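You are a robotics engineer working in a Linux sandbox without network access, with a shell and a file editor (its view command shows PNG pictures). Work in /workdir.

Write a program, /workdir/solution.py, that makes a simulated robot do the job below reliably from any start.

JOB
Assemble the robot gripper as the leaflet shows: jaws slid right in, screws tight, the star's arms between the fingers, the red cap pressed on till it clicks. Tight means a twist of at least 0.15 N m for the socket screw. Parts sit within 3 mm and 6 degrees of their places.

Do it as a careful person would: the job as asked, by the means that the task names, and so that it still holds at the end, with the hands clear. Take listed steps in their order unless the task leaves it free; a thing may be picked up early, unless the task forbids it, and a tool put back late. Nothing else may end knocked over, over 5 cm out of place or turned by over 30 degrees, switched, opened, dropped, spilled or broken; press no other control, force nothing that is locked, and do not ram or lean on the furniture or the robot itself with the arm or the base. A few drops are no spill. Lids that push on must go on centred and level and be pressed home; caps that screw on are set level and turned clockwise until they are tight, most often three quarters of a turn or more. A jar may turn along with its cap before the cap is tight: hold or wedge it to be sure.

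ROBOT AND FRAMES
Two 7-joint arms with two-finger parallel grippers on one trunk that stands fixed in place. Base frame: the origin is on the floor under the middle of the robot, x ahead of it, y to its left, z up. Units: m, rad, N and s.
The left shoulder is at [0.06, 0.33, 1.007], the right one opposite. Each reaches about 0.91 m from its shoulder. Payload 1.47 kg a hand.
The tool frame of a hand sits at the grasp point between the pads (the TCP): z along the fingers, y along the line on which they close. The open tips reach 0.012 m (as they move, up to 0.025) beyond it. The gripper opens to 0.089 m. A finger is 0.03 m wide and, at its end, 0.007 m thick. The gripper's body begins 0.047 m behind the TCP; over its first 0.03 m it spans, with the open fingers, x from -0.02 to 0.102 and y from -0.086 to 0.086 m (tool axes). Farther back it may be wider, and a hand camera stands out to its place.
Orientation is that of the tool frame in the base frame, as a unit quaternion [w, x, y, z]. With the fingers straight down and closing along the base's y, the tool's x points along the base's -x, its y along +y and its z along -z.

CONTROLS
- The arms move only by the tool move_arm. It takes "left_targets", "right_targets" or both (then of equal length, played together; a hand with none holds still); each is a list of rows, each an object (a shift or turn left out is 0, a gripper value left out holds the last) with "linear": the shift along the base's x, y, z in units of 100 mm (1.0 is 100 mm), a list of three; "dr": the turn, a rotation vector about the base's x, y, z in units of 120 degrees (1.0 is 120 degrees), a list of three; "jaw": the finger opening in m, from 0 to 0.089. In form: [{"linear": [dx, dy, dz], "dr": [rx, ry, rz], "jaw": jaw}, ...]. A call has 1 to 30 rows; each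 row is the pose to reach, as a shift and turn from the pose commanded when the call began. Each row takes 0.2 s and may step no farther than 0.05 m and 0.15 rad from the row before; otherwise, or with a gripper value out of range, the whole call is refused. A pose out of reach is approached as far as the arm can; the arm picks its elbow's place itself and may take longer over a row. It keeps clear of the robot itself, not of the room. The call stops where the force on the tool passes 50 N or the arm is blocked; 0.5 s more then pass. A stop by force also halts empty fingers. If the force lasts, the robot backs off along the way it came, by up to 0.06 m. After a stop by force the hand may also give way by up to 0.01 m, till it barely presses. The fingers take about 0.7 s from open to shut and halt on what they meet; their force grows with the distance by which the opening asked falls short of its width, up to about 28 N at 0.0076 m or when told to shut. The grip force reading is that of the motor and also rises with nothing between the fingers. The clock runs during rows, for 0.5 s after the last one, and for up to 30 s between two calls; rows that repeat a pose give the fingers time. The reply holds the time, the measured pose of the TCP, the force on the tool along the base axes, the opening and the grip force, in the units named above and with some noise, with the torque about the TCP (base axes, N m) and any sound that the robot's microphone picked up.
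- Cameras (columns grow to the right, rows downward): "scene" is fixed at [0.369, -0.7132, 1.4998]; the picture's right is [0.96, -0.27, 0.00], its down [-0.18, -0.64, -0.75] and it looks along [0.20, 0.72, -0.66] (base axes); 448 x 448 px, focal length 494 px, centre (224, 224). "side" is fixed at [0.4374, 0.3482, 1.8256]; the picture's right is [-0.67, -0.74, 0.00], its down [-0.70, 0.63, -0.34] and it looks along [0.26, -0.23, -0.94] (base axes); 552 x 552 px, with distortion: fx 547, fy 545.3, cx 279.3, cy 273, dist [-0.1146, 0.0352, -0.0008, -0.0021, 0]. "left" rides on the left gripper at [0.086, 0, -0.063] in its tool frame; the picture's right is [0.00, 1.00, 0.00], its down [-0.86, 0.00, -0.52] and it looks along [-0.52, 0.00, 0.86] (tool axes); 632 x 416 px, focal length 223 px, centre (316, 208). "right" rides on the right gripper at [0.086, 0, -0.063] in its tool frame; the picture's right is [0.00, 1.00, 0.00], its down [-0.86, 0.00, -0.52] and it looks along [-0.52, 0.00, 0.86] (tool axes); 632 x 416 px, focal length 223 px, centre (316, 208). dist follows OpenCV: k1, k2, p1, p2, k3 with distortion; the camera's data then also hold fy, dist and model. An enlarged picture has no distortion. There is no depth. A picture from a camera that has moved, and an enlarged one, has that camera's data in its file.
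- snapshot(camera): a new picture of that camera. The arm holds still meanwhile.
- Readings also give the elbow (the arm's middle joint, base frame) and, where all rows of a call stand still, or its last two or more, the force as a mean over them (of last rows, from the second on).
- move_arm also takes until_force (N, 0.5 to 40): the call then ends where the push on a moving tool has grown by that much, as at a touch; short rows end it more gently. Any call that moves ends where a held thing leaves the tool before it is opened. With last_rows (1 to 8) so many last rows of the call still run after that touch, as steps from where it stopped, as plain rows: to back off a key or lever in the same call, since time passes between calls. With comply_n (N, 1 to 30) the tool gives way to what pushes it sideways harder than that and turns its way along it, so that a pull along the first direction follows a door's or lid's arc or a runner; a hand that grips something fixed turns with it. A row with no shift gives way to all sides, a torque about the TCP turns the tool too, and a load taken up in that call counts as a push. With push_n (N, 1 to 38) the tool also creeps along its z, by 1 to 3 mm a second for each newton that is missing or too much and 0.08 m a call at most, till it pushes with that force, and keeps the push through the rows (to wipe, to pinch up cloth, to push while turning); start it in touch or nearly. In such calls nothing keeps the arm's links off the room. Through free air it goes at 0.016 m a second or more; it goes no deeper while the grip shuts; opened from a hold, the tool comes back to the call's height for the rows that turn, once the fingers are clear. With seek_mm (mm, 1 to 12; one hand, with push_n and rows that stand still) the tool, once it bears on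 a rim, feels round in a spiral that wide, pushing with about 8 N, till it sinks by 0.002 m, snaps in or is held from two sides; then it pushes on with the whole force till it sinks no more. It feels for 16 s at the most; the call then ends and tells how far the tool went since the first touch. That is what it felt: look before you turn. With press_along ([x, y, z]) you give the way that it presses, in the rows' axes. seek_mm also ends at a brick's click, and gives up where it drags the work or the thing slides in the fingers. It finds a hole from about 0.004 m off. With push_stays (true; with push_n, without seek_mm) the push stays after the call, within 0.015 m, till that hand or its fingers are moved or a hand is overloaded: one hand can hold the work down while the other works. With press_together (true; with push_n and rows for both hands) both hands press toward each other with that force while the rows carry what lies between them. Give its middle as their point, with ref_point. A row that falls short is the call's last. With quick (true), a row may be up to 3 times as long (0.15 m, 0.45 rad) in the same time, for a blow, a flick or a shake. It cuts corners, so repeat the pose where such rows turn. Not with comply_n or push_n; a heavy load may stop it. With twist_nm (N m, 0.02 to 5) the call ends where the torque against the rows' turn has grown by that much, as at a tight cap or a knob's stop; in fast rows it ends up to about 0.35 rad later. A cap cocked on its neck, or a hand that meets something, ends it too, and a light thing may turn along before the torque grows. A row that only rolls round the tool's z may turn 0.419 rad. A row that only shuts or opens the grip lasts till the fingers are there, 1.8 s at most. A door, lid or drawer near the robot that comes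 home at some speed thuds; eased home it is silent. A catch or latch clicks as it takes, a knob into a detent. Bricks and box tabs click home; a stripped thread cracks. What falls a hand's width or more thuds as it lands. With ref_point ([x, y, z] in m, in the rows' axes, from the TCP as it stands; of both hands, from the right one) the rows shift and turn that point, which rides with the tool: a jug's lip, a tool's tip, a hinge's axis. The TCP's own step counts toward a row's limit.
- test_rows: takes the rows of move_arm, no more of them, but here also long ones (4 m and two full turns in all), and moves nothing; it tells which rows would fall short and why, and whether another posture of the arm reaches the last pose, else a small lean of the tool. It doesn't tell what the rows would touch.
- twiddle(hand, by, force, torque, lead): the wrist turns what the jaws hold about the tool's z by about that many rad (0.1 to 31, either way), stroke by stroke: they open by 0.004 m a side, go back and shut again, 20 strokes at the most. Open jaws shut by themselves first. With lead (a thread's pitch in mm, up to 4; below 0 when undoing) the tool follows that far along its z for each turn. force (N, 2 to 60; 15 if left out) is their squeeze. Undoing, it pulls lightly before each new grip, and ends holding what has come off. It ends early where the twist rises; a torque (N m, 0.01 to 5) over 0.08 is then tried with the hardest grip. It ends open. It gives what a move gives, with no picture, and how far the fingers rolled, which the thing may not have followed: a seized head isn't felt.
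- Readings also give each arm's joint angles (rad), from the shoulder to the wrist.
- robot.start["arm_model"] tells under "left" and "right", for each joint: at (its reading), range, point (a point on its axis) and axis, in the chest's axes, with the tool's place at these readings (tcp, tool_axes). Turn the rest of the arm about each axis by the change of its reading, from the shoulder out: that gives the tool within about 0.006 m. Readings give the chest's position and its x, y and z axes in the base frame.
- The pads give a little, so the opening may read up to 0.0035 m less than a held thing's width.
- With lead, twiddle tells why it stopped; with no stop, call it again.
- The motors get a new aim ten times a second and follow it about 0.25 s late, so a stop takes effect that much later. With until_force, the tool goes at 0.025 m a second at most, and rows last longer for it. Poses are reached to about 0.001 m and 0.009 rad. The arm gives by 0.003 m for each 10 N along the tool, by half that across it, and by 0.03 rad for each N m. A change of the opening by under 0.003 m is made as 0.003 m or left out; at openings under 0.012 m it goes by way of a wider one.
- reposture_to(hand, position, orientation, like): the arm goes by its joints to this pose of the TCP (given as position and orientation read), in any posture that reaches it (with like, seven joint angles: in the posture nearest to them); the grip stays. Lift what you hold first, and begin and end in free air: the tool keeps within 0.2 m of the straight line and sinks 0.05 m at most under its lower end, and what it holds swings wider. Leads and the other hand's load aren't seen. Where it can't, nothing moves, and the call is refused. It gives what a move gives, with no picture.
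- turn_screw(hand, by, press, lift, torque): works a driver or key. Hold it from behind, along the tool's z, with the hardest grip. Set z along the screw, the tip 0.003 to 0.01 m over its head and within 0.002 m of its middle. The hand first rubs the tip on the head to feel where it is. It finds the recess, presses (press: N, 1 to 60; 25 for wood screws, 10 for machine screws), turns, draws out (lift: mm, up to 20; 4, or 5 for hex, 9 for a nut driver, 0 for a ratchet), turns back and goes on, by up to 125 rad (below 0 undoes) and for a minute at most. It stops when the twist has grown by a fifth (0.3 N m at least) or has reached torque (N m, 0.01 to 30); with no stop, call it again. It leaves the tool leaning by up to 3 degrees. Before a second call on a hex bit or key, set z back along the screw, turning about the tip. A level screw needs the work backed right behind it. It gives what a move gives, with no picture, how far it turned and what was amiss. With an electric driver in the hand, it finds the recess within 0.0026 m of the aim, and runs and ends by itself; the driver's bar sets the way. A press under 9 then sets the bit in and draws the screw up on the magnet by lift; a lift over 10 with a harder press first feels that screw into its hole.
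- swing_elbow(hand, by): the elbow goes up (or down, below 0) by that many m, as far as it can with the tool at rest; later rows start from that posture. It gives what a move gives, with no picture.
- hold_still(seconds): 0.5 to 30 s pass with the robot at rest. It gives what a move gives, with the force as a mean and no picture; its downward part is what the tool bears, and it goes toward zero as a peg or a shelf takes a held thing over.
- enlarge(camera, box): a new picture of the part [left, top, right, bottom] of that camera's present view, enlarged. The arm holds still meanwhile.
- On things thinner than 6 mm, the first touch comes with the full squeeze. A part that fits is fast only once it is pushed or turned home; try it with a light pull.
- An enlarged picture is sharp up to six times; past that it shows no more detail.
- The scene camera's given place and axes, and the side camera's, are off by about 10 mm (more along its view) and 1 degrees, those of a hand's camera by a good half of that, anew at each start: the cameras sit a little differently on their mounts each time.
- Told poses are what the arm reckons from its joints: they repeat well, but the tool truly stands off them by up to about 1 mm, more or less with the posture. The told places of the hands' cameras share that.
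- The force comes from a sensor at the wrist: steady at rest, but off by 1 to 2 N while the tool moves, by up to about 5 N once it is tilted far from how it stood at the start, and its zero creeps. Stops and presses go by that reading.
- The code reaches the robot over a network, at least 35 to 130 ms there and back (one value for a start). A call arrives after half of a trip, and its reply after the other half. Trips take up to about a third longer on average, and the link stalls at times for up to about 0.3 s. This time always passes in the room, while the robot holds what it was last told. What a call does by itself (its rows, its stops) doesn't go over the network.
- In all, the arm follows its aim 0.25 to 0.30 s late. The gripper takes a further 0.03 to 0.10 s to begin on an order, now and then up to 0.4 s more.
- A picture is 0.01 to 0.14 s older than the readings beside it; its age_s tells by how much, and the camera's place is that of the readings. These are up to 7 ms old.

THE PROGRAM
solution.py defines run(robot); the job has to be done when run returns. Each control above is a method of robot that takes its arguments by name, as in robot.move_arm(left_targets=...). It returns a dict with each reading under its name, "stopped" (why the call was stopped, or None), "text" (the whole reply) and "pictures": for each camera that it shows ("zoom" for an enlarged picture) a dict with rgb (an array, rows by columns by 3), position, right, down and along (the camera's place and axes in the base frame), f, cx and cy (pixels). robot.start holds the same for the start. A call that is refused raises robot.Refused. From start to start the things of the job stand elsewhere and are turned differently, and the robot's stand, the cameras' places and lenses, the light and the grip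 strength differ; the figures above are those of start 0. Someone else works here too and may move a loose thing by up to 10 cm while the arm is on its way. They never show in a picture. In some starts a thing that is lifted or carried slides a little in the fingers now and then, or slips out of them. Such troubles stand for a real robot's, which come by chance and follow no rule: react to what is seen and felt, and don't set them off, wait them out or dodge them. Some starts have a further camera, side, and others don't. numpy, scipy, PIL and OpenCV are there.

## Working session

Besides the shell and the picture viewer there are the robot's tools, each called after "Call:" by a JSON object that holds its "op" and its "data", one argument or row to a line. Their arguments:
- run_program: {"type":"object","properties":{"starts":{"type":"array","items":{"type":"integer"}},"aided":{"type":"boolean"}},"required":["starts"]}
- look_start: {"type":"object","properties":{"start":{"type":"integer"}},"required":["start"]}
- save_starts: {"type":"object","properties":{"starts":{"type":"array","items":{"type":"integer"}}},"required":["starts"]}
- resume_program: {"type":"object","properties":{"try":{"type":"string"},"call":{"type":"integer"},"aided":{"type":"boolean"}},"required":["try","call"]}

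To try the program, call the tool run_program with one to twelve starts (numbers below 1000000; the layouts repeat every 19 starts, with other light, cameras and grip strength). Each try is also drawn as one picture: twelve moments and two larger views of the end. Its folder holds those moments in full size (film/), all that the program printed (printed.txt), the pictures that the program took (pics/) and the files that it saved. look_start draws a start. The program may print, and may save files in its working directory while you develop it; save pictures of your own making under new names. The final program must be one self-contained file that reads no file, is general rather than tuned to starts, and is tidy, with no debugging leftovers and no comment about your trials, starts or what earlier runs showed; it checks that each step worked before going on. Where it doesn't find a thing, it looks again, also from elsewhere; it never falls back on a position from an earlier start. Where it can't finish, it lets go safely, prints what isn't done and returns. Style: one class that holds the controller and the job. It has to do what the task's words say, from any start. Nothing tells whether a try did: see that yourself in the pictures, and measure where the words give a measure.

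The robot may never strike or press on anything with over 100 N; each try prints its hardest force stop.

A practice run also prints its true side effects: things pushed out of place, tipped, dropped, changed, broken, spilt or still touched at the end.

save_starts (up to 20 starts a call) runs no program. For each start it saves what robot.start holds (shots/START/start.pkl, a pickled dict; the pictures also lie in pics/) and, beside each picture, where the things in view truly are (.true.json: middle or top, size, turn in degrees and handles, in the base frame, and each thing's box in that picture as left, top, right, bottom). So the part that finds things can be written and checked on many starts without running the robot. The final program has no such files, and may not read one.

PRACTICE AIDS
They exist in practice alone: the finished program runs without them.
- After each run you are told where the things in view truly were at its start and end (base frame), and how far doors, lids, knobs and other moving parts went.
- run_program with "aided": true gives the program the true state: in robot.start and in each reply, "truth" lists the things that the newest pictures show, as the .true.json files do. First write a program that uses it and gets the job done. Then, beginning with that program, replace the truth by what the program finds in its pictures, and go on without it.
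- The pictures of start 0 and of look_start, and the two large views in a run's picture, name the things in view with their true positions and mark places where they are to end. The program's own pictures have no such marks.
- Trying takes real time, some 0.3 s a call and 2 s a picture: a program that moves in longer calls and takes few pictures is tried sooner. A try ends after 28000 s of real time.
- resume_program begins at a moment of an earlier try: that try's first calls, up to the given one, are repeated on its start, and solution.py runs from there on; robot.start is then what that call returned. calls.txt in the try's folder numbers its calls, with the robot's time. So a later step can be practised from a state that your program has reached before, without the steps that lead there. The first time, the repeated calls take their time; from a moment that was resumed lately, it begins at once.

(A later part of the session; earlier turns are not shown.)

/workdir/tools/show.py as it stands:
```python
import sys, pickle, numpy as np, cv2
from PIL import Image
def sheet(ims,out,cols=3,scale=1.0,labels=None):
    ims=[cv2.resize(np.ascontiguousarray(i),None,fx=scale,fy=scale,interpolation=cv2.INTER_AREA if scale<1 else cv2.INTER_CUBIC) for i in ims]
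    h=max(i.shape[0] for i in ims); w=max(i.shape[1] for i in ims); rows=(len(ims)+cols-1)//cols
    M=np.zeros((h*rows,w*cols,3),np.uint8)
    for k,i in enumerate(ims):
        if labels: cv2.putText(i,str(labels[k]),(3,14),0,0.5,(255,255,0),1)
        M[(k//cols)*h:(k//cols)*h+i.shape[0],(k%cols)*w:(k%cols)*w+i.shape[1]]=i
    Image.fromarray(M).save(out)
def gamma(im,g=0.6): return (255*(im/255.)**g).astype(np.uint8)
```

```bash
cd /workdir && cat src/d_find.py; cat dev_hooks.py; cat build.py; cat tools/st.py tools/ed.py tools/sum.sh
```

```text
# ---------------------------------------------------------------- searching pictures for models

def edge_maps(view):
    """For eight directions, how clearly each pixel lies on an edge that runs that way."""
    if view.edges is None:
        xx, yy, xy = (view.dx ** 2).sum(2), (view.dy ** 2).sum(2), (view.dx * view.dy).sum(2)
        floor = 0.12 + 0.4 * cv2.dilate(np.sqrt(xx + yy), np.ones((5, 5)))
        view.edges = np.zeros((8, *xx.shape), np.float32)
        for k in range(8):
            c, s = float(np.cos(k * np.pi / 8)), float(np.sin(k * np.pi / 8))
            askew = abs(c * c * xx + s * s * yy + 2 * c * s * xy)
            clean = np.maximum(np.sqrt(abs(xx + yy - askew)) - 1.2 * np.sqrt(askew), 0) ** 2
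            view.edges[k] = clean / (clean + floor ** 2)
    return view.edges


def sketch(shape, eye):
    """A few of the edge points and tangents that show from about this direction (model's frame)."""
    direction = tuple(np.round(5 * (eye - shape.middle) / norm(eye - shape.middle)))
    if direction not in shape.sketches:
        eye = shape.middle + 0.07 * np.array(direction)
        points, tangents = edges_from(shape, eye)
        kept = np.flatnonzero(abs(tangents @ direction) < 0.85 * norm(direction))
        kept = kept[~hidden_by(shape, points[kept], eye, -0.25 * MM)]
        kept = kept[np.linspace(0, len(kept) - 1, min(len(kept), 90)).astype(int)]
        shape.sketches[direction] = points[kept], tangents[kept]
    return shape.sketches[direction]


def scan(views, shape, place, shifts):
    """How well the model's edges match the views at each shift of its pose."""
    matched, counted = np.zeros(len(shifts)), np.zeros(len(shifts))
    for view in views:
        seen_as = inv(view.camera) @ place
        points, tangents = sketch(shape, inv(seen_as)[:3, 3])
        local = carry(seen_as, points)
        along = pixels(view, carry(seen_as, points + tangents * MM)) - pixels(view, local)
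        bins = np.round(heading(along.T) * 8 / np.pi).astype(int) % 8
        spots = pixels(view, local + (shifts @ view.camera[:3, :3])[:, None])
        shown = in_picture(view, spots)
        spots = (spots * shown[..., None] + 0.5).astype(int)
        matched += (edge_maps(view)[bins, spots[..., 1], spots[..., 0]] * shown).mean(1)
        counted += shown.mean(1)
    return matched / np.maximum(counted + 0.2, 1.2)


def best_match(views, shape, places, shifts):
    """The best of all shifts of all poses, as (score, pose)."""
    scores = np.array([scan(views, shape, place, shifts) for place in places])
    which, shift = np.unravel_index(scores.argmax(), scores.shape)
    return scores.max(), pose(shifts[shift]) @ places[which]


def square(half, step):
    steps = np.arange(-half, half + step / 2, step)
    return grid(steps, steps, [0.0])


def shrunk(view, factor):
    """The view with fewer pixels, for searching in coarser steps."""
    size = np.round(view.size * min(factor, 1)).astype(int)
    return view_of(cv2.resize(view.rgb, tuple(size), interpolation=cv2.INTER_AREA), view.camera,
                   view.f * size[0] / view.size[0], (view.centre + 0.5) * size / view.size - 0.5)


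def spun(place, count, pivot=None, period=2 * np.pi):
    return [nudged(place, turn=UP * period * k / count, pivot=pivot) for k in range(count)]


def spot_body(view, shape):
    """Searches one view from above for the gripper's body at any height. Gives its pose and the match."""
    eye, ahead = view.camera[:3, 3], view.camera[:3, 2]
    coarse = shrunk(view, 0.4)
    guesses = [best_match([coarse], shape, [pose(eye - ahead * depth / ahead[2] - UP * shape.high[2])],
                          square(0.8 * depth, 1.7 * depth / coarse.f)) for depth in np.geomspace(0.22, 0.46, 12)]
    fits = []
    for _, place in sorted(guesses, key=lambda guess: -guess[0])[:3]:
        place = best_match([coarse], shape, spun(place, 72), square(6 * MM, 2 * MM))[1]
        fits += [fit_place([view], shape, each, (10, 10, 20, 0, 0, 5), (3, 1.5, 0.7)) for each in spun(place, 3)]
    return best_of(fits)


def fit_mount(tip_views, body_views, fingertip, body, place):
    """Finds how a camera sits on its hand, from pictures of the fingertips and of the body from all round.
    Gives the mount's error, the body's pose as this hand sees it, and the worst match."""
    def tips(mount):
        return [(view, fingertip, (), lambda n, view=view, tip=tip: (view.told @ mount(n), view.tool @ tip))
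                for view in tip_views for tip in fingertip_poses(view.opening)]

    shifts = grid(range(-14, 15, 2), range(-14, 15, 2), range(-24, 25, 2)) * MM
    scores = sum(scan([shrunk(view, 90 / view.f)], fingertip, view.tool @ tip, shifts @ view.told[:3, :3].T)
                 for view in tip_views for tip in fingertip_poses(view.opening))
    first = pose(-shifts[scores.argmax()])
    for view in body_views:
        view.camera = view.told @ first
    place = best_match([shrunk(view, 100 / view.f) for view in body_views], body, [place], shifts * 1.3)[1]

    def mount(numbers):
        return first @ pose(numbers[:3], numbers[3:6])

    def moved(numbers):
        return nudged(place, numbers[6:9], UP * numbers[9])

    terms = tips(mount) + [(view, body, (), lambda n, view=view: (view.told @ mount(n), moved(n)))
                           for view in body_views]
    numbers, matches = fit(terms, np.repeat((10 * MM, 1.5 * DEG, 10 * MM, 2 * DEG), (3, 3, 3, 1)),
                           (2.5, 1.5, 0.8, 0.4, 0.2))
    return mount(numbers), moved(numbers), (matches[:, 0] / (matches[:, 1] + 5))


COLOURS = ("seen", "stuff", "bright", "black", "blue", "yellow", "red")
CELL = 3 * MM


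def colour_maps(view):
    """For each of COLOURS, the pixels that have it. The green mat is the reference for light and cast."""
    if view.colours is None:
        rgb = cv2.GaussianBlur(view.rgb.astype(np.float32), (0, 0), 0.6) + 6
        green = (rgb[..., 1] > 1.08 * rgb[..., 0]) & (rgb[..., 1] > 1.05 * rgb[..., 2])
        mat = np.median(rgb[green], axis=0) if green.mean() > 0.05 else rgb.mean() * np.array([0.95, 1.1, 0.92])
        logs = np.log(rgb / mat)
        red, blue, light = logs[..., 0] - logs[..., 1], logs[..., 2] - logs[..., 1], logs[..., 1]
        grey = np.hypot(red - 0.16, blue - 0.19) < 0.15
        stuff = (np.hypot(red, blue) > 0.11) | (light > 0.42) | (light < -1.0)
        view.colours = np.stack([np.ones_like(grey), stuff, grey & (light > -0.1),
                                 (grey & (light < 0.2)) | (light < -0.9), blue - red > 0.35,
                                 (red - blue > 0.2) | (light > 0.6), red > 0.55], -1)
        view.colours[silhouette(view, view.screens, 4)] = False
    return view.colours


def silhouette(view, things, margin):
    """The pixels that the (model, pose) things cover, with a margin in pixels."""
    mask = np.zeros(view.size[::-1], np.uint8)
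    for shape, place in things:
        for piece in shape.solids:
            local = carry(inv(view.camera) @ place @ piece.at, piece.hull)
            local[:, 2] = np.maximum(local[:, 2], 0.01)
            cv2.fillConvexPoly(mask, cv2.convexHull(np.round(pixels(view, local)).astype(np.int32)), 1)
    return cv2.dilate(mask, np.ones((2 * margin + 1,) * 2)) > 0


def count_cells(survey, maps, layer):
    """For each cell of a layer, how many views see it and how many of them see something there."""
    total = np.zeros((*survey.size[:2], 2), np.uint8)
    for view, each in zip(survey.views, maps):
        plane = inv(view.camera)[:3] @ pose(survey.corner + UP * layer * CELL)
        lens = np.array([[view.f, 0, view.centre[0]], [0, view.f, view.centre[1]], [0, 0, 1]])
        total += cv2.warpPerspective(each, lens @ (plane[:, [1, 0, 3]] * (CELL, CELL, 1)), total.shape[1::-1],
                                     flags=cv2.INTER_NEAREST | cv2.WARP_INVERSE_MAP)
    return cv2.split(total)


def biggest(mask):
    """The mask's biggest patch, without its thin outgrowths."""
    patches = ndimage.label(ndimage.binary_opening(mask, np.ones((5, 5))))[0]
    return patches == np.bincount(patches.ravel(), minlength=2)[1:].argmax() + 1


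def leaflet_stand(survey, covered):
    """The leaflet, if it shows, as a wedge that leans back from the near edge of the biggest covered patch."""
    patch = biggest(covered)
    y = np.flatnonzero(patch.any(0))
    if len(y) * CELL < 0.2:
        return []
    slope, offset = stats.siegelslopes(patch.argmax(0)[y], y)
    y = y[abs(patch.argmax(0)[y] - offset - slope * y) < 3][[0, -1]]
    half = np.ptp(y) * np.hypot(slope, 1) * CELL / MM / 2 + 8
    wedge = solid([(-2, 0), (260, 0), (260, 275), (150, 275)], (-half, half), at=SIDE_ON)
    foot = survey.corner + np.array([offset + slope * y.mean(), y.mean(), 0]) * CELL
    return [(model([wedge], spacing=30), pose(foot, -UP * np.arctan(slope)))]


def survey_of(views, corner, extent, known):
    """What the views tell of a box on the bench: where the mat is bare, and the cells that things may fill."""
    survey = Record(views=views, corner=corner, size=np.round(np.array(extent) / CELL).astype(int))
    maps = [colour_maps(view)[..., :2].astype(np.uint8) for view in views]
    seen, stuff = count_cells(survey, maps, 0)
    survey.bare = seen - stuff >= np.maximum(0.5 * seen, 1)
    rim = cv2.convexHull(np.argwhere(biggest(survey.bare)))[:, 0]
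    on_bench = cv2.erode(cv2.fillConvexPoly(np.zeros_like(seen), rim[:, ::-1], 1), None) > 0
    floor = corner + grid(range(seen.shape[0]), range(seen.shape[1]), [0]) * CELL
    free = clearance(known, floor).reshape(seen.shape) > 5 * MM
    survey.stands = leaflet_stand(survey, on_bench & free & (seen - stuff <= 0.2 * seen) & (seen > 0))
    mat = Record(solids=[Record(at=np.eye(4), hull=np.c_[rim, np.zeros(len(rim))] * CELL)])
    for view, each in zip(views, maps):
        each[~ndimage.binary_erosion(silhouette(view, [(mat, pose(corner))], 0), iterations=3, border_value=1)] = 0
        each[silhouette(view, [thing for thing in known + survey.stands if thing[0].radius > 0.15], 1)] = 0
    cells = []
    for layer in range(survey.size[2]):
        seen, stuff = count_cells(survey, maps, layer)
        filled = np.argwhere(on_bench & (stuff >= np.maximum(0.6 * seen, 2)))
        cells.append(np.c_[filled, np.full(len(filled), layer)])
    survey.cells = np.concatenate(cells)
    survey.spots, flags = [], []
    for view, each in zip(views, maps):
        spots = pixels(view, carry(inv(view.camera), corner + survey.cells * CELL))
        shown = in_picture(view, spots, 0)[:, None]
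        survey.spots.append(tuple((spots[:, ::-1] * shown + 0.5).astype(np.int16).T))
        flags.append(view.colours[survey.spots[-1]] & shown & (each[survey.spots[-1]][:, :1] > 0))
    survey.unexplained = np.array(flags)
    survey.votes = survey.unexplained.sum(0, dtype=np.uint8)
    survey.ledges = np.zeros(len(survey.cells), bool)
    for shape, place in known:
        explain(survey, shape, place)
    return survey


def explain(survey, shape, place):
    """Strikes from the survey what a known thing accounts for."""
    for view, spots, unexplained in zip(survey.views, survey.spots, survey.unexplained):
        covered = silhouette(view, [(shape, place)], 2)[spots]
        unexplained[covered, 1] = unexplained[covered, COLOURS.index(shape.colour or "stuff")] = False
    points = survey.corner + survey.cells * CELL
    gap = clearance([(shape, place)], points, 3 * MM)
    survey.unexplained[:, gap < 1 * MM] = False
    skin = np.flatnonzero(abs(gap) < 1.6 * MM)
    survey.ledges[skin] |= clearance([(shape, place)], points[skin] + UP * CELL) > gap[skin] + 1.5 * MM


def views_of(survey, point):
    """The nearest views that have a point in their picture."""
    views = []
    for view in sorted(survey.views, key=lambda view: norm(view.camera[:3, 3] - point)):
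        spot = pixels(view, (point - view.camera[:3, 3]) @ view.camera[:3, :3])
        if len(views) < 5 and in_picture(view, spot) and view.colours[int(spot[1]), int(spot[0]), 0]:
            views.append(view)
    return views


def guesses(survey, shape, rest, known):
    """Poses of a model in one way of resting where its colour and its edges show, the best first."""
    colour = COLOURS.index(shape.colour)
    filled = np.zeros(survey.size, bool)
    filled[tuple(survey.cells.T)] = ((survey.votes[:, colour] >= 0.45 * survey.votes[:, 0])
                                     & survey.unexplained[..., colour].any(0))
    floor = np.argwhere(ndimage.maximum_filter(filled.any(-1), 17)[..., None])
    holes = [carry(place @ hole.at, UP * height) + square(CELL, CELL) - survey.corner
             for other, place in known for piece in other.solids for hole in piece.holes
             for height in np.arange(*hole.bounds[:, 2], CELL)]
    stands = np.concatenate([floor, survey.cells[survey.ledges], *np.round(np.array(holes) / CELL).astype(int)])
    stands = stands[stands[:, 2] + carry(rest.place, rest.marks)[:, 2].max() / CELL < survey.size[2] - 1]
    stands = stands[clearance(known, survey.corner + stands * CELL) > -2 * MM]
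    strides = np.array(filled.strides)
    found = []
    for place in spun(rest.place, rest.yaws, np.zeros(3), rest.period):
        marks = np.round(carry(place, rest.marks) / CELL).astype(int)
        feet = stands[filled.take(stands @ strides + (marks @ strides)[:, None], mode="clip").mean(0) >= 0.5]
        tiles = feet // 20 @ (1, 100, 10000)
        for tile in np.unique(tiles):
            spots = survey.corner + feet[tiles == tile] * CELL
            start = pose(spots.mean(0)) @ place
            found.append(best_match(views_of(survey, carry(start, shape.middle)), shape, [start],
                                    spots - spots.mean(0)))
    return sorted(found, key=lambda guess: -guess[0])


def novelty(survey, points, colour):
    """The share of views in which something of a colour shows at the points that no known thing accounts for."""
    share = np.zeros(survey.size, np.float32)
    shown = survey.unexplained[..., [1, COLOURS.index(colour)]].sum(0).mean(1)
    share[tuple(survey.cells.T)] = shown / np.maximum(survey.votes[:, 0], 1)
    return ndimage.map_coordinates(share, (points - survey.corner).T / CELL, order=0).mean()


def find_things(survey, shape, count, known, misses=()):
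    """Up to so many (match, pose) of a model, apart from the known (model, pose) things.
    A pose counts for less near the misses, where a closer look has shown nothing."""
    def apart(first, second):
        return norm(carry(first - second, shape.middle)) > 0.6 * shape.radius

    fits, chosen = [], []
    for number, rest in enumerate(shape.rests if count else ()):
        tried = []
        for score, place in guesses(survey, shape, rest, known):
            near = [other for other in tried if not apart(other, place)]
            if score < 0.15 or len(tried) > 3 + 3 * count:
                break
            if len(near) < 2 and all(norm(turn_between(other, place)) > 0.7 for other in near):
                tried.append(place)
                place, score = fit_place(views_of(survey, carry(place, shape.middle)), shape, place,
                                         (3, 3, 1, 0, 0, 8), (2, 1), known)
                score += 0.25 * novelty(survey, carry(place, rest.marks), shape.colour) - 0.05 * (number > 0)
                fits.append((score - 0.1 * sum(not apart(miss, place) for miss in misses), place))
        chosen = []
        for score, place in sorted(fits, key=lambda each: -each[0]):
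            others = known + [(shape, other) for _, other in chosen]
            if score > 0.36 and all(apart(other, place) for _, other in chosen) and (
                    clearance(others, carry(place, shape.skin)) < -2 * MM).mean() < 0.1:
                chosen.append((score, place))
        survey.debug = [(round(float(s), 2), np.round(carry(p, shape.middle), 3).tolist()) for s, p in chosen[count:count + 1]] #DEV
        if len(chosen) >= count and chosen[count - 1][0] > 0.5:
            break
    return chosen[:count]


def strangers(survey):
    """Blocks around whatever else stands on the bench."""
    filled = np.zeros(survey.size, bool)
    solid_cells = (survey.unexplained[..., 1].sum(0) >= 2) & (survey.votes[:, 1] >= 0.85 * survey.votes[:, 0])
    filled[tuple(survey.cells[solid_cells].T)] = True
    patches, count = ndimage.label(ndimage.binary_opening(filled[..., 1:4].all(-1), np.ones((3, 3))))
    blocks = []
    for patch in (patches == label + 1 for label in range(count)):
        height = (np.quantile(filled[patch].sum(1), 0.7) + 2) * CELL
        rim = cv2.convexHull(np.argwhere(ndimage.binary_dilation(patch)))[:, 0] * CELL
        blocks.append((model([solid(rim / MM, (0, height / MM))], spacing=8), pose(survey.corner)))
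    return blocks


import pickle, time, traceback, os
np.set_printoptions(precision=3, suppress=True, linewidth=220)
KIND={'bronze guide sleeve':'sleeve','piston':'piston','blue chip cover':'cover','black base jaw':'jaw','dowel pin':'dowel','aluminium finger':'finger','brass pusher star':'star','socket screw':'screw','tee handle hex key':'key','red retaining cap':'cap'}
class Proxy:
    def __init__(s, robot): s.r, s.n, s.start, s.Refused, s.truth, s.log = robot, 0, robot.start, robot.Refused, robot.start.get('truth'), open('replies.txt', 'w')
    def __getattr__(s, name):
        def call(**kw):
            s.n += 1; out = getattr(s.r, name)(**kw); s.truth = out.get('truth') or s.truth
            if name not in ('enlarge', 'snapshot'): print('##', s.n, name, {k: (len(v) if k.endswith('targets') else v) for k, v in kw.items()}, out['text'].replace('\n', ' | '), file=s.log, flush=True)
            return out
        return call
class Dev(GripperAssembly):
    shots = 0
    def note(s, *a):
        def f(x):
            if isinstance(x, (float, np.floating)): return f'{x:.4f}' if abs(x) < 0.1 else f'{x:.2f}'
            if isinstance(x, np.ndarray): return '[' + ' '.join(f'{v:.3f}' if abs(x).max() < 1.2 and x.size == 3 and x[2] > 0.7 else f'{v:.2f}' if abs(x).max() < 1 else f'{v:.1f}' for v in x.ravel()) + ']'
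            return str(x)
        with open('out.txt', 'a') as o: print(f"{s.reply['clock']:.0f}s #{s.robot.n}", *map(f, a), file=o)
    def apart(s, axes, a, b): return np.r_[(b - a)[:3, 3] @ axes[:3, :3] / MM, turn_between(a, b) @ axes[:3, :3] / DEG]
    def sounds(s): return [l for l in s.reply['text'].split('\n') if 'sound' in l.lower() or 'hear' in l.lower()] or ''
    def truth(s, kind, place):
        c = [t for t in s.robot.truth or [] if KIND.get(t['name']) == kind]
        if not c: return ''
        t = min(c, key=lambda t: norm(t['centre'] - place[:3, 3])); return f"truth {t['centre']} yaw {t['yaw']} tilt {t['tilt']} {t['foot_top_z']}"
    def show(s, views, shape, place, screens=()):
        for view in views:
            im = (255 * (view.rgb / 255.) ** 0.7).astype(np.uint8)
            for u, v in pixels(view, carry(inv(view.camera) @ place, visible_edges(view, shape, place, screens)[0])): cv2.circle(im, (int(u * 16), int(v * 16)), 18, (255, 0, 255), -1, cv2.LINE_AA, 4)
            s.shots += 1; name = f'o{s.robot.n:04d}_{s.shots % 10}'; cv2.putText(im, name, (3, 16), 0, 0.6, (255, 255, 0), 2); cv2.imwrite(name + '.jpg', im[..., ::-1])
            kind = [k for k, m in s.models.items() if m is shape]
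            with open('views.pkl', 'ab') as o: pickle.dump(dict(n=s.robot.n, kind=kind, place=place, png=cv2.imencode('.jpg', view.rgb, [cv2.IMWRITE_JPEG_QUALITY, 97, cv2.IMWRITE_JPEG_SAMPLING_FACTOR, cv2.IMWRITE_JPEG_SAMPLING_FACTOR_444])[1], camera=view.camera, f=view.f, centre=view.centre, tool=getattr(view, 'tool', None), opening=getattr(view, 'opening', 0), things=[(t.kind, t.place, t.fitted) for t in s.things]), o)
    def peek(s, arm, screw):
        if not s.robot.truth: return ''
        s.robot.enlarge(camera=arm.name, box=[216, 60, 416, 300]); return s.truth('screw', screw.place) + s.truth('jaw', screw.place)
    def checkpoint(s, tag):
        s.note('CHECK', tag, time.strftime('%H:%M:%S'))
        for t in s.things + s.misses: t.shape = None
        pickle.dump(dict(new=1, flags=(s.stock_known, s.reviewed), things=s.things, misses=s.misses, surveys=s.surveys, clutter=s.clutter, working=s.working, survey=Record(bare=s.survey.bare, corner=s.survey.corner),
                         arms={h: dict(mount_error=a.mount_error, base_error=a.base_error, bias=a.bias, grip=a.grip, held=a.held, sent=a.sent) for h, a in s.arms.items()}, start={k: v for k, v in s.first.items() if k in ('arm_model', 'chest position')} | {'pictures': {h: {**s.first['pictures'][h], 'rgb': np.broadcast_to(np.uint8(0), s.first['pictures'][h]['rgb'].shape).shape} for h in HANDS}}), open(f'state_{s.robot.n}.pkl', 'wb'))
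        for t in s.things + s.misses: t.shape = s.models[t.kind]
def make(robot):
    p = Proxy(robot); st = None
    if RESUME:
        st = pickle.load(open(RESUME, 'rb')); [q.update(rgb=np.zeros(q['rgb'], np.uint8)) for q in st['start']['pictures'].values() if isinstance(q['rgb'], tuple)]; p.n = int(RESUME.split('_')[-1][:-4])
        p.start = {**p.hold_still(seconds=0.5), **st['start']}
    j = Dev(p); j.first = p.start
    if st:
        if 'new' in st:
            j.things, j.misses, j.surveys = st['things'], st['misses'], st['surveys']; j.stock_known, j.reviewed = st.get('flags', (True, False))
            for t in j.things: t.shape = j.models[t.kind]
            for h, a in j.arms.items(): vars(a).update(st['arms'][h])
        else:
            for t in st['things']: vars(j.add(t['kind'], t['place'])).update(t)
            for h, a in j.arms.items(): a.mount_error, a.base_error, a.bias, a.grip, held = st['arms'][h]
        j.body = j.things[0]; j.bench = j.body.place[2, 3]; j.clutter, j.working, j.survey = st['clutter'], st['working'], st['survey']
        j.read(p.start)
    return j
def run(robot):
    j = make(robot)
    try: (EXPERIMENT or Dev.work)(j)
    except Exception: j.note(traceback.format_exc()[-1500:]); print('FAILED')
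"usage: build.py dev [resume.pkl|-] [experiment.py] | final"
import sys,glob,re
src=''.join(open(f).read() for f in sorted(glob.glob('/workdir/src/*.py')))
if sys.argv[1]=='dev':
    res=sys.argv[2] if len(sys.argv)>2 and sys.argv[2]!='-' else None
    src+=f"\nRESUME={res and '/workdir/'+res!r}\nEXPERIMENT=None\n"+open('/workdir/dev_hooks.py').read()
    if len(sys.argv)>3: src+=open(sys.argv[3]).read()
else:
    src=''.join(l for l in src.splitlines(True) if '#DEV' not in l)
compile(src,'solution.py','exec')
open('/workdir/solution.py','w').write(src)
exec(open('tools/off.py').read())
import json,os,re
def state(run,n):
    st=pickle.load(open(f'runs/{run}/state_{n}.pkl','rb')); j=job()
    j.things,j.misses,j.surveys,j.clutter,j.working,j.survey=[st[k] for k in 'things misses surveys clutter working survey'.split()]
    for t in j.things: t.shape=j.models[t.kind]
    for h,a in j.arms.items(): vars(a).update(st['arms'][h])
    j.body=j.things[0]; j.bench=j.body.place[2,3]; return j
def pics(j,run,n,count=12):
    hands={}
    for l in open(f'runs/{run}/replies.txt'):
        m=re.match(r"## (\d+) move_arm \{'(\w+)_targets",l)
        if m: hands[int(m[1])]=(m[2],float(re.search(m[2]+r'_gripper_width: ([-\d.]+)',l)[1]))
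    out=[]
    calls=[int(l.split()[0]) for l in open(f'runs/{run}/calls.txt') if l.split()[-1]=='enlarge']
    for k,f in [x for x in zip(calls,sorted(glob.glob(f'runs/{run}/pics/*_zoom.png'),key=lambda f:int(os.path.basename(f).split('_')[0]))) if x[0]<=n][-count:]:
        p=json.load(open(f[:-3]+'json')); p['rgb']=cv2.imread(f)[...,::-1]
        v=make_view(p); h,v.opening=hands[max(i for i in hands if i<k)]; v.n=k; out.append(j.calibrated(j.arms[h],v))
    return out
def crop(v,point,half,size=300,things=(),g=.7):
    l=carry(inv(v.camera),np.array(point,float)); u,w=pixels(v,l); s=size/(2*half*v.f/l[2]); A=np.array([[s,0,size/2-s*u],[0,s,size/2-s*w]])
    im=cv2.warpAffine((255*(v.rgb/255.)**g).astype(np.uint8),A,(size,size),flags=cv2.INTER_CUBIC)
    for sh,pl in things:
        for x,y in pixels(v,carry(inv(v.camera)@pl,visible_edges(v,sh,pl)[0]))*s+A[:,2]: cv2.circle(im,(int(x*16),int(y*16)),14,(255,0,255),-1,cv2.LINE_AA,4)
    return im
def save(T,cols=4,name='v/m.png'):
    T=T+[T[0]*0]*(-len(T)%cols); cv2.imwrite(name,np.vstack([np.hstack(T[i:i+cols]) for i in range(0,len(T),cols)])[...,::-1])
def nearest(V,p,k=4): return [v for v in sorted(V,key=lambda v:norm(v.camera[:3,3]-p)) if in_picture(v,pixels(v,carry(inv(v.camera),np.array(p,float))))][:k]
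def sub(p,a,b,new):
    s=open(p).read(); i=s.index(a); k=s.index(b,i) if b else len(s); open(p,'w').write(s[:i]+new+s[k:])
def rep(p,a,b):
    s=open(p).read(); assert a in s,a; open(p,'w').write(s.replace(a,b))
A,B,C,D,E,F,G,H=['src/'+n+'.py' for n in 'a_geom b_models c_fit d_find e_motion f_survey g_handle h_job'.split()]
for d in /workdir/runs/$1_*; do echo "== $(basename $d)"; grep -E "FIT|SETBACK|LOST|MEND|GIVING|Error|File|CHECK screw" $d/out.txt | sed 's/ FIT \([a-z]*\) .*\] 1.00/ \1/; s/ FIT \([a-z]*\) .*\]/ \1/; s/^[0-9]*s //; s/CHECK screw.*/T/' | tr '\n' ';' | cut -c1-${2:-1500}; echo; done
```

```bash
cd /workdir && grep -h "heard" runs/021_*/replies.txt | sed 's/.*\(^## [0-9]*\)/\1/' | awk -F'|' '{printf "%s |", substr($1,1,150); for(i=2;i<=NF;i++) if ($i ~ /heard/) printf "%s", $i; print ""}' | head -40; grep -h "press" runs/021_*/out.txt | head -8; cat tools/off.py
```

```text
## 178 move_arm {'left_targets': 24} clock: 346.6  | heard: thud 
## 83 move_arm {'right_targets': 15} clock: 189.2  | heard: thud 
## 908 move_arm {'right_targets': 23, 'until_force': 32} clock: 1830.8  | heard: snap
## 818 move_arm {'right_targets': 23, 'until_force': 32} clock: 1781.7  | heard: snap 
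1831s #908   press [-5.2 -3.2 26.2] [4.0 1.7 98.4 0.4 -1.2 -0.1] None ['heard: snap']
1782s #818   press [-2.0 -1.4 2.5] [3.4 2.8 99.6 0.2 -0.8 0.1] stopped in row 23 (right hand): the force on the tool changed by as much as was asked; the commanded pose now lies on the row's line, as far along as the tool got ['heard: snap']
1831s #837   press [-4.9 2.9 29.7] [4.3 -3.6 102.7 -0.8 -0.9 0.0] None 
1919s #869   press [-1.2 0.1 1.8] [3.7 -4.3 103.4 -0.5 -0.8 0.0] stopped in row 23 (left hand): the force on the tool changed by as much as was asked; the commanded pose now lies on the row's line, as far along as the tool got 
1964s #886   press [-1.7 0.2 2.4] [3.5 -3.1 102.6 -0.1 -0.7 0.0] stopped in row 22 (left hand): the force on the tool changed by as much as was asked; the commanded pose now lies on the row's line, as far along as the tool got 
2053s #920   press [-1.7 0.2 2.1] [3.9 -4.0 102.1 -0.2 -0.5 -0.1] stopped in row 23 (left hand): the force on the tool changed by as much as was asked; the commanded pose now lies on the row's line, as far along as the tool got 
2102s #937   press [-1.7 0.1 3.2] [3.8 -3.5 103.0 -0.1 -0.8 0.1] stopped in row 22 (left hand): the force on the tool changed by as much as was asked; the commanded pose now lies on the row's line, as far along as the tool got 
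2201s #973   press [-2.3 -1.0 2.2] [4.0 1.9 102.5 0.5 -0.0 0.1] stopped in row 22 (right hand): the force on the tool changed by as much as was asked; the commanded pose now lies on the row's line, as far along as the tool got 
import glob,pickle,sys,time
sys.path.insert(0,'tools')
from show import sheet,gamma
exec(''.join(open(f).read() for f in sorted(glob.glob('src/*.py'))))
np.set_printoptions(precision=3,suppress=True,linewidth=200)
class Off(GripperAssembly):
    def note(s,*a): print(*a)
    def show(s,*a): pass
def job(n=0):
    return Off(Record(start=pickle.load(open(f'shots/{n}/start.pkl','rb'))))
```

```bash
cd /workdir && sh tools/sum.sh 021 900; grep -h -m3 "left the tool" runs/021_*/replies.txt | cut -c1-330; ls runs/021_start2
```

```text
== 021_start0
#53 sleeve;#72 sleeve;#109 piston;#128 jaw;#147 jaw;#166 jaw;#178 SETBACK the jaw slipped out of the fingers ;#209 SETBACK no jaw is in sight and within reach ;#240 SETBACK no jaw is in sight and within reach ;#271 SETBACK no jaw is in sight and within reach ;#302 SETBACK no jaw is in sight and within reach ;#333 SETBACK no jaw is in sight and within reach ;#364 SETBACK no jaw is in sight and within reach ;#395 SETBACK no jaw is in sight and within reach ;#426 SETBACK no jaw is in sight and within reach ;#458 SETBACK no jaw is in sight and within reach ;#489 SETBACK no jaw is in sight and within reach ;#522 SETBACK no jaw is in sight and within reach ;#553 SETBACK no jaw is in sight and within reach ;#584 SETBACK no jaw is in sight and within reach ;#616 SETBACK no jaw is in sight and within reach ;

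== 021_start2
#53 sleeve;#71 sleeve;#83 SETBACK the sleeve slipped out of the fingers ;#108 sleeve;#134 piston;#155 jaw;#165 SETBACK the jaw slipped out of the fingers ;#166 SETBACK the right arm was stopped: stopped in row 1 (right hand): the held thing left the tool; the commanded pose is now the measured one ;#191 jaw;#211 jaw;#230 jaw;#249 cover;#269 dowel;#288 dowel;#308 dowel;#329 finger;#349 finger;#368 finger;#385 finger;#405 screw;#424 screw;#451 screw;#590 T;#695 T;#824 T;#839 MEND jaw [1.8 -0.4 0.0 0.9];#855 MEND jaw [3.1 0.2 0.0 -25.5];#871 star;#891 cap;

== 021_start3
#54 sleeve;#73 piston;#92 jaw;#111 jaw;#119 SETBACK the jaw is not where it was ;#151 jaw;#170 jaw;#192 cover;#213 dowel;#233 dowel;#252 SETBACK no dowel is in sight and within reach ;#283 SETBACK no dowel is in sight and within reach ;#314 SETBACK no dowel is in sight and within reach ;#345 SETBACK no dowel is in sight and within reach ;#376 SETBACK no dowel is in sight and within reach ;#407 SETBACK no dowel is in sight and within reach ;#440 SETBACK no dowel is in sight and within reach ;#472 SETBACK no dowel is in sight and within reach ;#504 SETBACK no dowel is in sight and within reach ;#535 SETBACK no dowel is in sight and within reach ;#568 SETBACK no dowel is in sight and within reach ;#600 SETBACK no dowel is in sight and within reach ;#631 SETBACK no dowel is in sight and within reach ;#663 SETBACK no dowel is in sight and within reach ;

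== 021_start5
#54 sleeve;#74 piston;#94 jaw;#113 jaw;#132 jaw;#153 cover;#173 dowel;#192 dowel;#211 dowel;#231 finger;#250 finger;#269 finger;#288 screw;#313 screw;#338 screw;#347 SETBACK the right arm was stopped: stopped in row 5 (right hand): the force on the tool changed by as much as was asked; the commanded pose now lies on the row's line, as far along as the tool got ;#379 MEND jaw [1.6 -0.8 0.0 5.5];#396 screw;#528 T;#630 T;#731 T;#747 MEND jaw [4.1 -0.6 0.0 4.3];#764 MEND jaw [1.6 0.1 0.0 -27.4];#781 star;#801 cap;#828 MEND cap [0.7 -0.0 3.1 0.0];#845 MEND jaw [1.7 0.3 0.0 -17.4];#861 MEND cap [0.3 -0.2 2.6 0.0];#878 MEND cap [0.4 -0.3 2.4 0.0];#896 MEND jaw [1.5 -0.6 0.0 0.8];#912 MEND cap [0.5 -0.7 2.5 0.0];#929 MEND cap [0.7 -1.0 2.4 0.0];#947 MEND jaw [1.5 -0.6 0.0 9.5];#965 MEND cap [0.3 -1.3 3.1 0.0];#984 MEND cap [0.5 -0.9 3.1 0.0];#1001 MEND jaw [1.8 0.3 0.0 6.2];#1018 MEND cap [0.1 -

## 178 move_arm {'left_targets': 24} clock: 346.6 | left_position: [0.7539, 0.0485, 0.8569] | left_orientation: [0.001, 0.997, 0.002, 0.072] | left_ft_force: [-0.1, 0.4, 0.1] | left_mean force: [0.02, 0.48, -0.07] | left_torque: [-0.07, -0.01, 0.0] | left_gripper_width: 0.0 | left_gripper_force: 22.5 | left_joint angles: [0.353,
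## 83 move_arm {'right_targets': 15} clock: 189.2 | left_position: [0.4189, 0.4794, 1.0592] | left_orientation: [-0.001, 0.991, -0.001, 0.131] | left_ft_force: [0.7, -0.5, -0.6] | left_torque: [0.08, 0.08, 0.05] | left_gripper_width: 0.0297 | left_gripper_force: 0.0 | left_joint angles: [-0.279, -0.506, -0.141, 2.321, 0.038, 1.0
## 165 move_arm {'right_targets': 3} clock: 337.5 | left_position: [0.4193, 0.4796, 1.0592] | left_orientation: [0.0, 0.991, 0.001, 0.131] | left_ft_force: [0.8, -0.4, -0.6] | left_torque: [0.08, 0.11, 0.04] | left_gripper_width: 0.0297 | left_gripper_force: 0.0 | left_joint angles: [-0.159, -0.517, -0.239, 2.32, -0.024, 1.08, -
## 166 move_arm {'right_targets': 15} clock: 338.6 | left_position: [0.4193, 0.4796, 1.0592] | left_orientation: [0.0, 0.991, 0.001, 0.131] | left_ft_force: [0.7, -0.3, -0.4] | left_torque: [0.06, 0.11, 0.03] | left_gripper_width: 0.0297 | left_gripper_force: 0.1 | left_joint angles: [-0.159, -0.517, -0.239, 2.32, -0.024, 1.08, 
calls.txt
film
film.png
o0058_1.jpg
o0058_2.jpg
o0061_3.jpg
o0067_4.jpg
o0075_5.jpg
o0075_6.jpg
o0078_7.jpg
o0113_8.jpg
o0113_9.jpg
o0116_0.jpg
o0122_1.jpg
o0126_2.jpg
o0128_3.jpg
o0134_4.jpg
o0138_5.jpg
o0138_6.jpg
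o0141_7.jpg
o0147_8.jpg
o0153_9.jpg
o0159_0.jpg
o0159_1.jpg
o0162_2.jpg
o0196_3.jpg
o0196_4.jpg
o0199_5.jpg
o0205_6.jpg
o0211_7.jpg
o0215_8.jpg
o0215_9.jpg
o0218_0.jpg
o0224_1.jpg
o0230_2.jpg
o0234_3.jpg
o0234_4.jpg
o0237_5.jpg
o0243_6.jpg
o0249_7.jpg
o0253_8.jpg
o0253_9.jpg
o0256_0.jpg
o0262_1.jpg
o0263_2.jpg
o0269_3.jpg
o0273_4.jpg
o0273_5.jpg
o0276_6.jpg
o0282_7.jpg
o0283_8.jpg
o0288_9.jpg
o0292_0.jpg
o0292_1.jpg
o0295_2.jpg
o0301_3.jpg
o0302_4.jpg
o0307_5.jpg
o0312_6.jpg
o0312_7.jpg
o0315_8.jpg
o0321_9.jpg
o0322_0.jpg
o0327_1.jpg
o0334_2.jpg
o0334_3.jpg
o0337_4.jpg
o0343_5.jpg
o0344_6.jpg
o0349_7.jpg
o0353_8.jpg
o0353_9.jpg
o0356_0.jpg
o0362_1.jpg
o0363_2.jpg
o0368_3.jpg
o0372_4.jpg
o0372_5.jpg
o0375_6.jpg
o0381_7.jpg
o0390_8.jpg
o0390_9.jpg
o0393_0.jpg
o0399_1.jpg
o0400_2.jpg
o0405_3.jpg
o0409_4.jpg
o0409_5.jpg
o0412_6.jpg
o0418_7.jpg
o0419_8.jpg
o0424_9.jpg
o0428_0.jpg
o0428_1.jpg
o0431_2.jpg
o0437_3.jpg
o0438_4.jpg
o0443_5.jpg
o0449_0.jpg
o0449_1.jpg
o0449_2.jpg
o0449_3.jpg
o0449_4.jpg
o0449_5.jpg
o0449_6.jpg
o0449_7.jpg
o0449_8.jpg
o0449_9.jpg
o0455_0.jpg
o0455_1.jpg
o0458_2.jpg
o0464_3.jpg
o0465_4.jpg
o0470_5.jpg
o0474_6.jpg
o0474_7.jpg
o0477_8.jpg
o0487_0.jpg
o0487_1.jpg
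o0487_9.jpg
o0491_2.jpg
o0491_3.jpg
o0491_4.jpg
o0503_5.jpg
o0503_6.jpg
o0503_7.jpg
o0515_0.jpg
o0515_8.jpg
o0515_9.jpg
o0528_1.jpg
o0528_2.jpg
o0528_3.jpg
o0542_4.jpg
o0542_5.jpg
o0542_6.jpg
o0556_7.jpg
o0556_8.jpg
o0556_9.jpg
o0568_0.jpg
o0568_1.jpg
o0568_2.jpg
o0580_3.jpg
o0580_4.jpg
o0580_5.jpg
o0596_6.jpg
o0596_7.jpg
o0596_8.jpg
o0600_0.jpg
o0600_1.jpg
o0600_9.jpg
o0612_2.jpg
o0612_3.jpg
o0612_4.jpg
o0625_5.jpg
o0625_6.jpg
o0625_7.jpg
o0637_0.jpg
o0637_8.jpg
o0637_9.jpg
o0649_1.jpg
o0649_2.jpg
o0649_3.jpg
o0662_4.jpg
o0662_5.jpg
o0662_6.jpg
o0674_7.jpg
o0674_8.jpg
o0674_9.jpg
o0686_0.jpg
o0686_1.jpg
o0686_2.jpg
o0701_3.jpg
o0701_4.jpg
o0701_5.jpg
o0714_6.jpg
o0714_7.jpg
o0714_8.jpg
o0727_0.jpg
o0727_1.jpg
o0727_9.jpg
o0731_2.jpg
o0731_3.jpg
o0731_4.jpg
o0744_5.jpg
o0744_6.jpg
o0744_7.jpg
o0748_0.jpg
o0748_8.jpg
o0748_9.jpg
o0762_1.jpg
o0762_2.jpg
o0762_3.jpg
o0766_4.jpg
o0766_5.jpg
o0766_6.jpg
o0779_7.jpg
o0779_8.jpg
o0779_9.jpg
o0783_0.jpg
o0783_1.jpg
o0783_2.jpg
o0796_3.jpg
o0796_4.jpg
o0796_5.jpg
o0809_6.jpg
o0809_7.jpg
o0809_8.jpg
o0813_0.jpg
o0813_1.jpg
o0813_9.jpg
o0827_2.jpg
o0827_3.jpg
o0828_4.jpg
o0833_5.jpg
o0839_0.jpg
o0839_1.jpg
o0839_2.jpg
o0839_3.jpg
o0839_4.jpg
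o0839_5.jpg
o0839_6.jpg
o0839_7.jpg
o0839_8.jpg
o0839_9.jpg
o0844_3.jpg
o0855_0.jpg
o0855_1.jpg
o0855_2.jpg
o0855_3.jpg
o0855_4.jpg
o0855_5.jpg
o0855_6.jpg
o0855_7.jpg
o0855_8.jpg
o0855_9.jpg
o0860_1.jpg
o0871_0.jpg
o0871_1.jpg
o0871_2.jpg
o0871_3.jpg
o0871_4.jpg
o0871_5.jpg
o0871_6.jpg
o0871_7.jpg
o0871_8.jpg
o0871_9.jpg
o0876_0.jpg
o0876_9.jpg
o0879_1.jpg
o0885_2.jpg
o0886_3.jpg
o0891_4.jpg
o0895_5.jpg
o0895_6.jpg
o0898_7.jpg
o0904_8.jpg
o0905_9.jpg
o0911_0.jpg
o0917_0.jpg
o0917_1.jpg
o0917_2.jpg
o0917_3.jpg
o0917_4.jpg
o0917_5.jpg
o0917_6.jpg
o0917_7.jpg
o0917_8.jpg
o0917_9.jpg
out.txt
pics
printed.txt
replies.txt
solution.py
state_108.pkl
state_134.pkl
state_153.pkl
state_191.pkl
state_211.pkl
state_230.pkl
state_249.pkl
state_269.pkl
state_288.pkl
state_307.pkl
state_327.pkl
state_349.pkl
state_368.pkl
state_385.pkl
state_405.pkl
state_424.pkl
state_449.pkl
state_470.pkl
state_53.pkl
state_590.pkl
state_695.pkl
state_71.pkl
state_824.pkl
state_839.pkl
state_855.pkl
state_871.pkl
state_891.pkl
state_911.pkl
state_917.pkl
views.pkl
```

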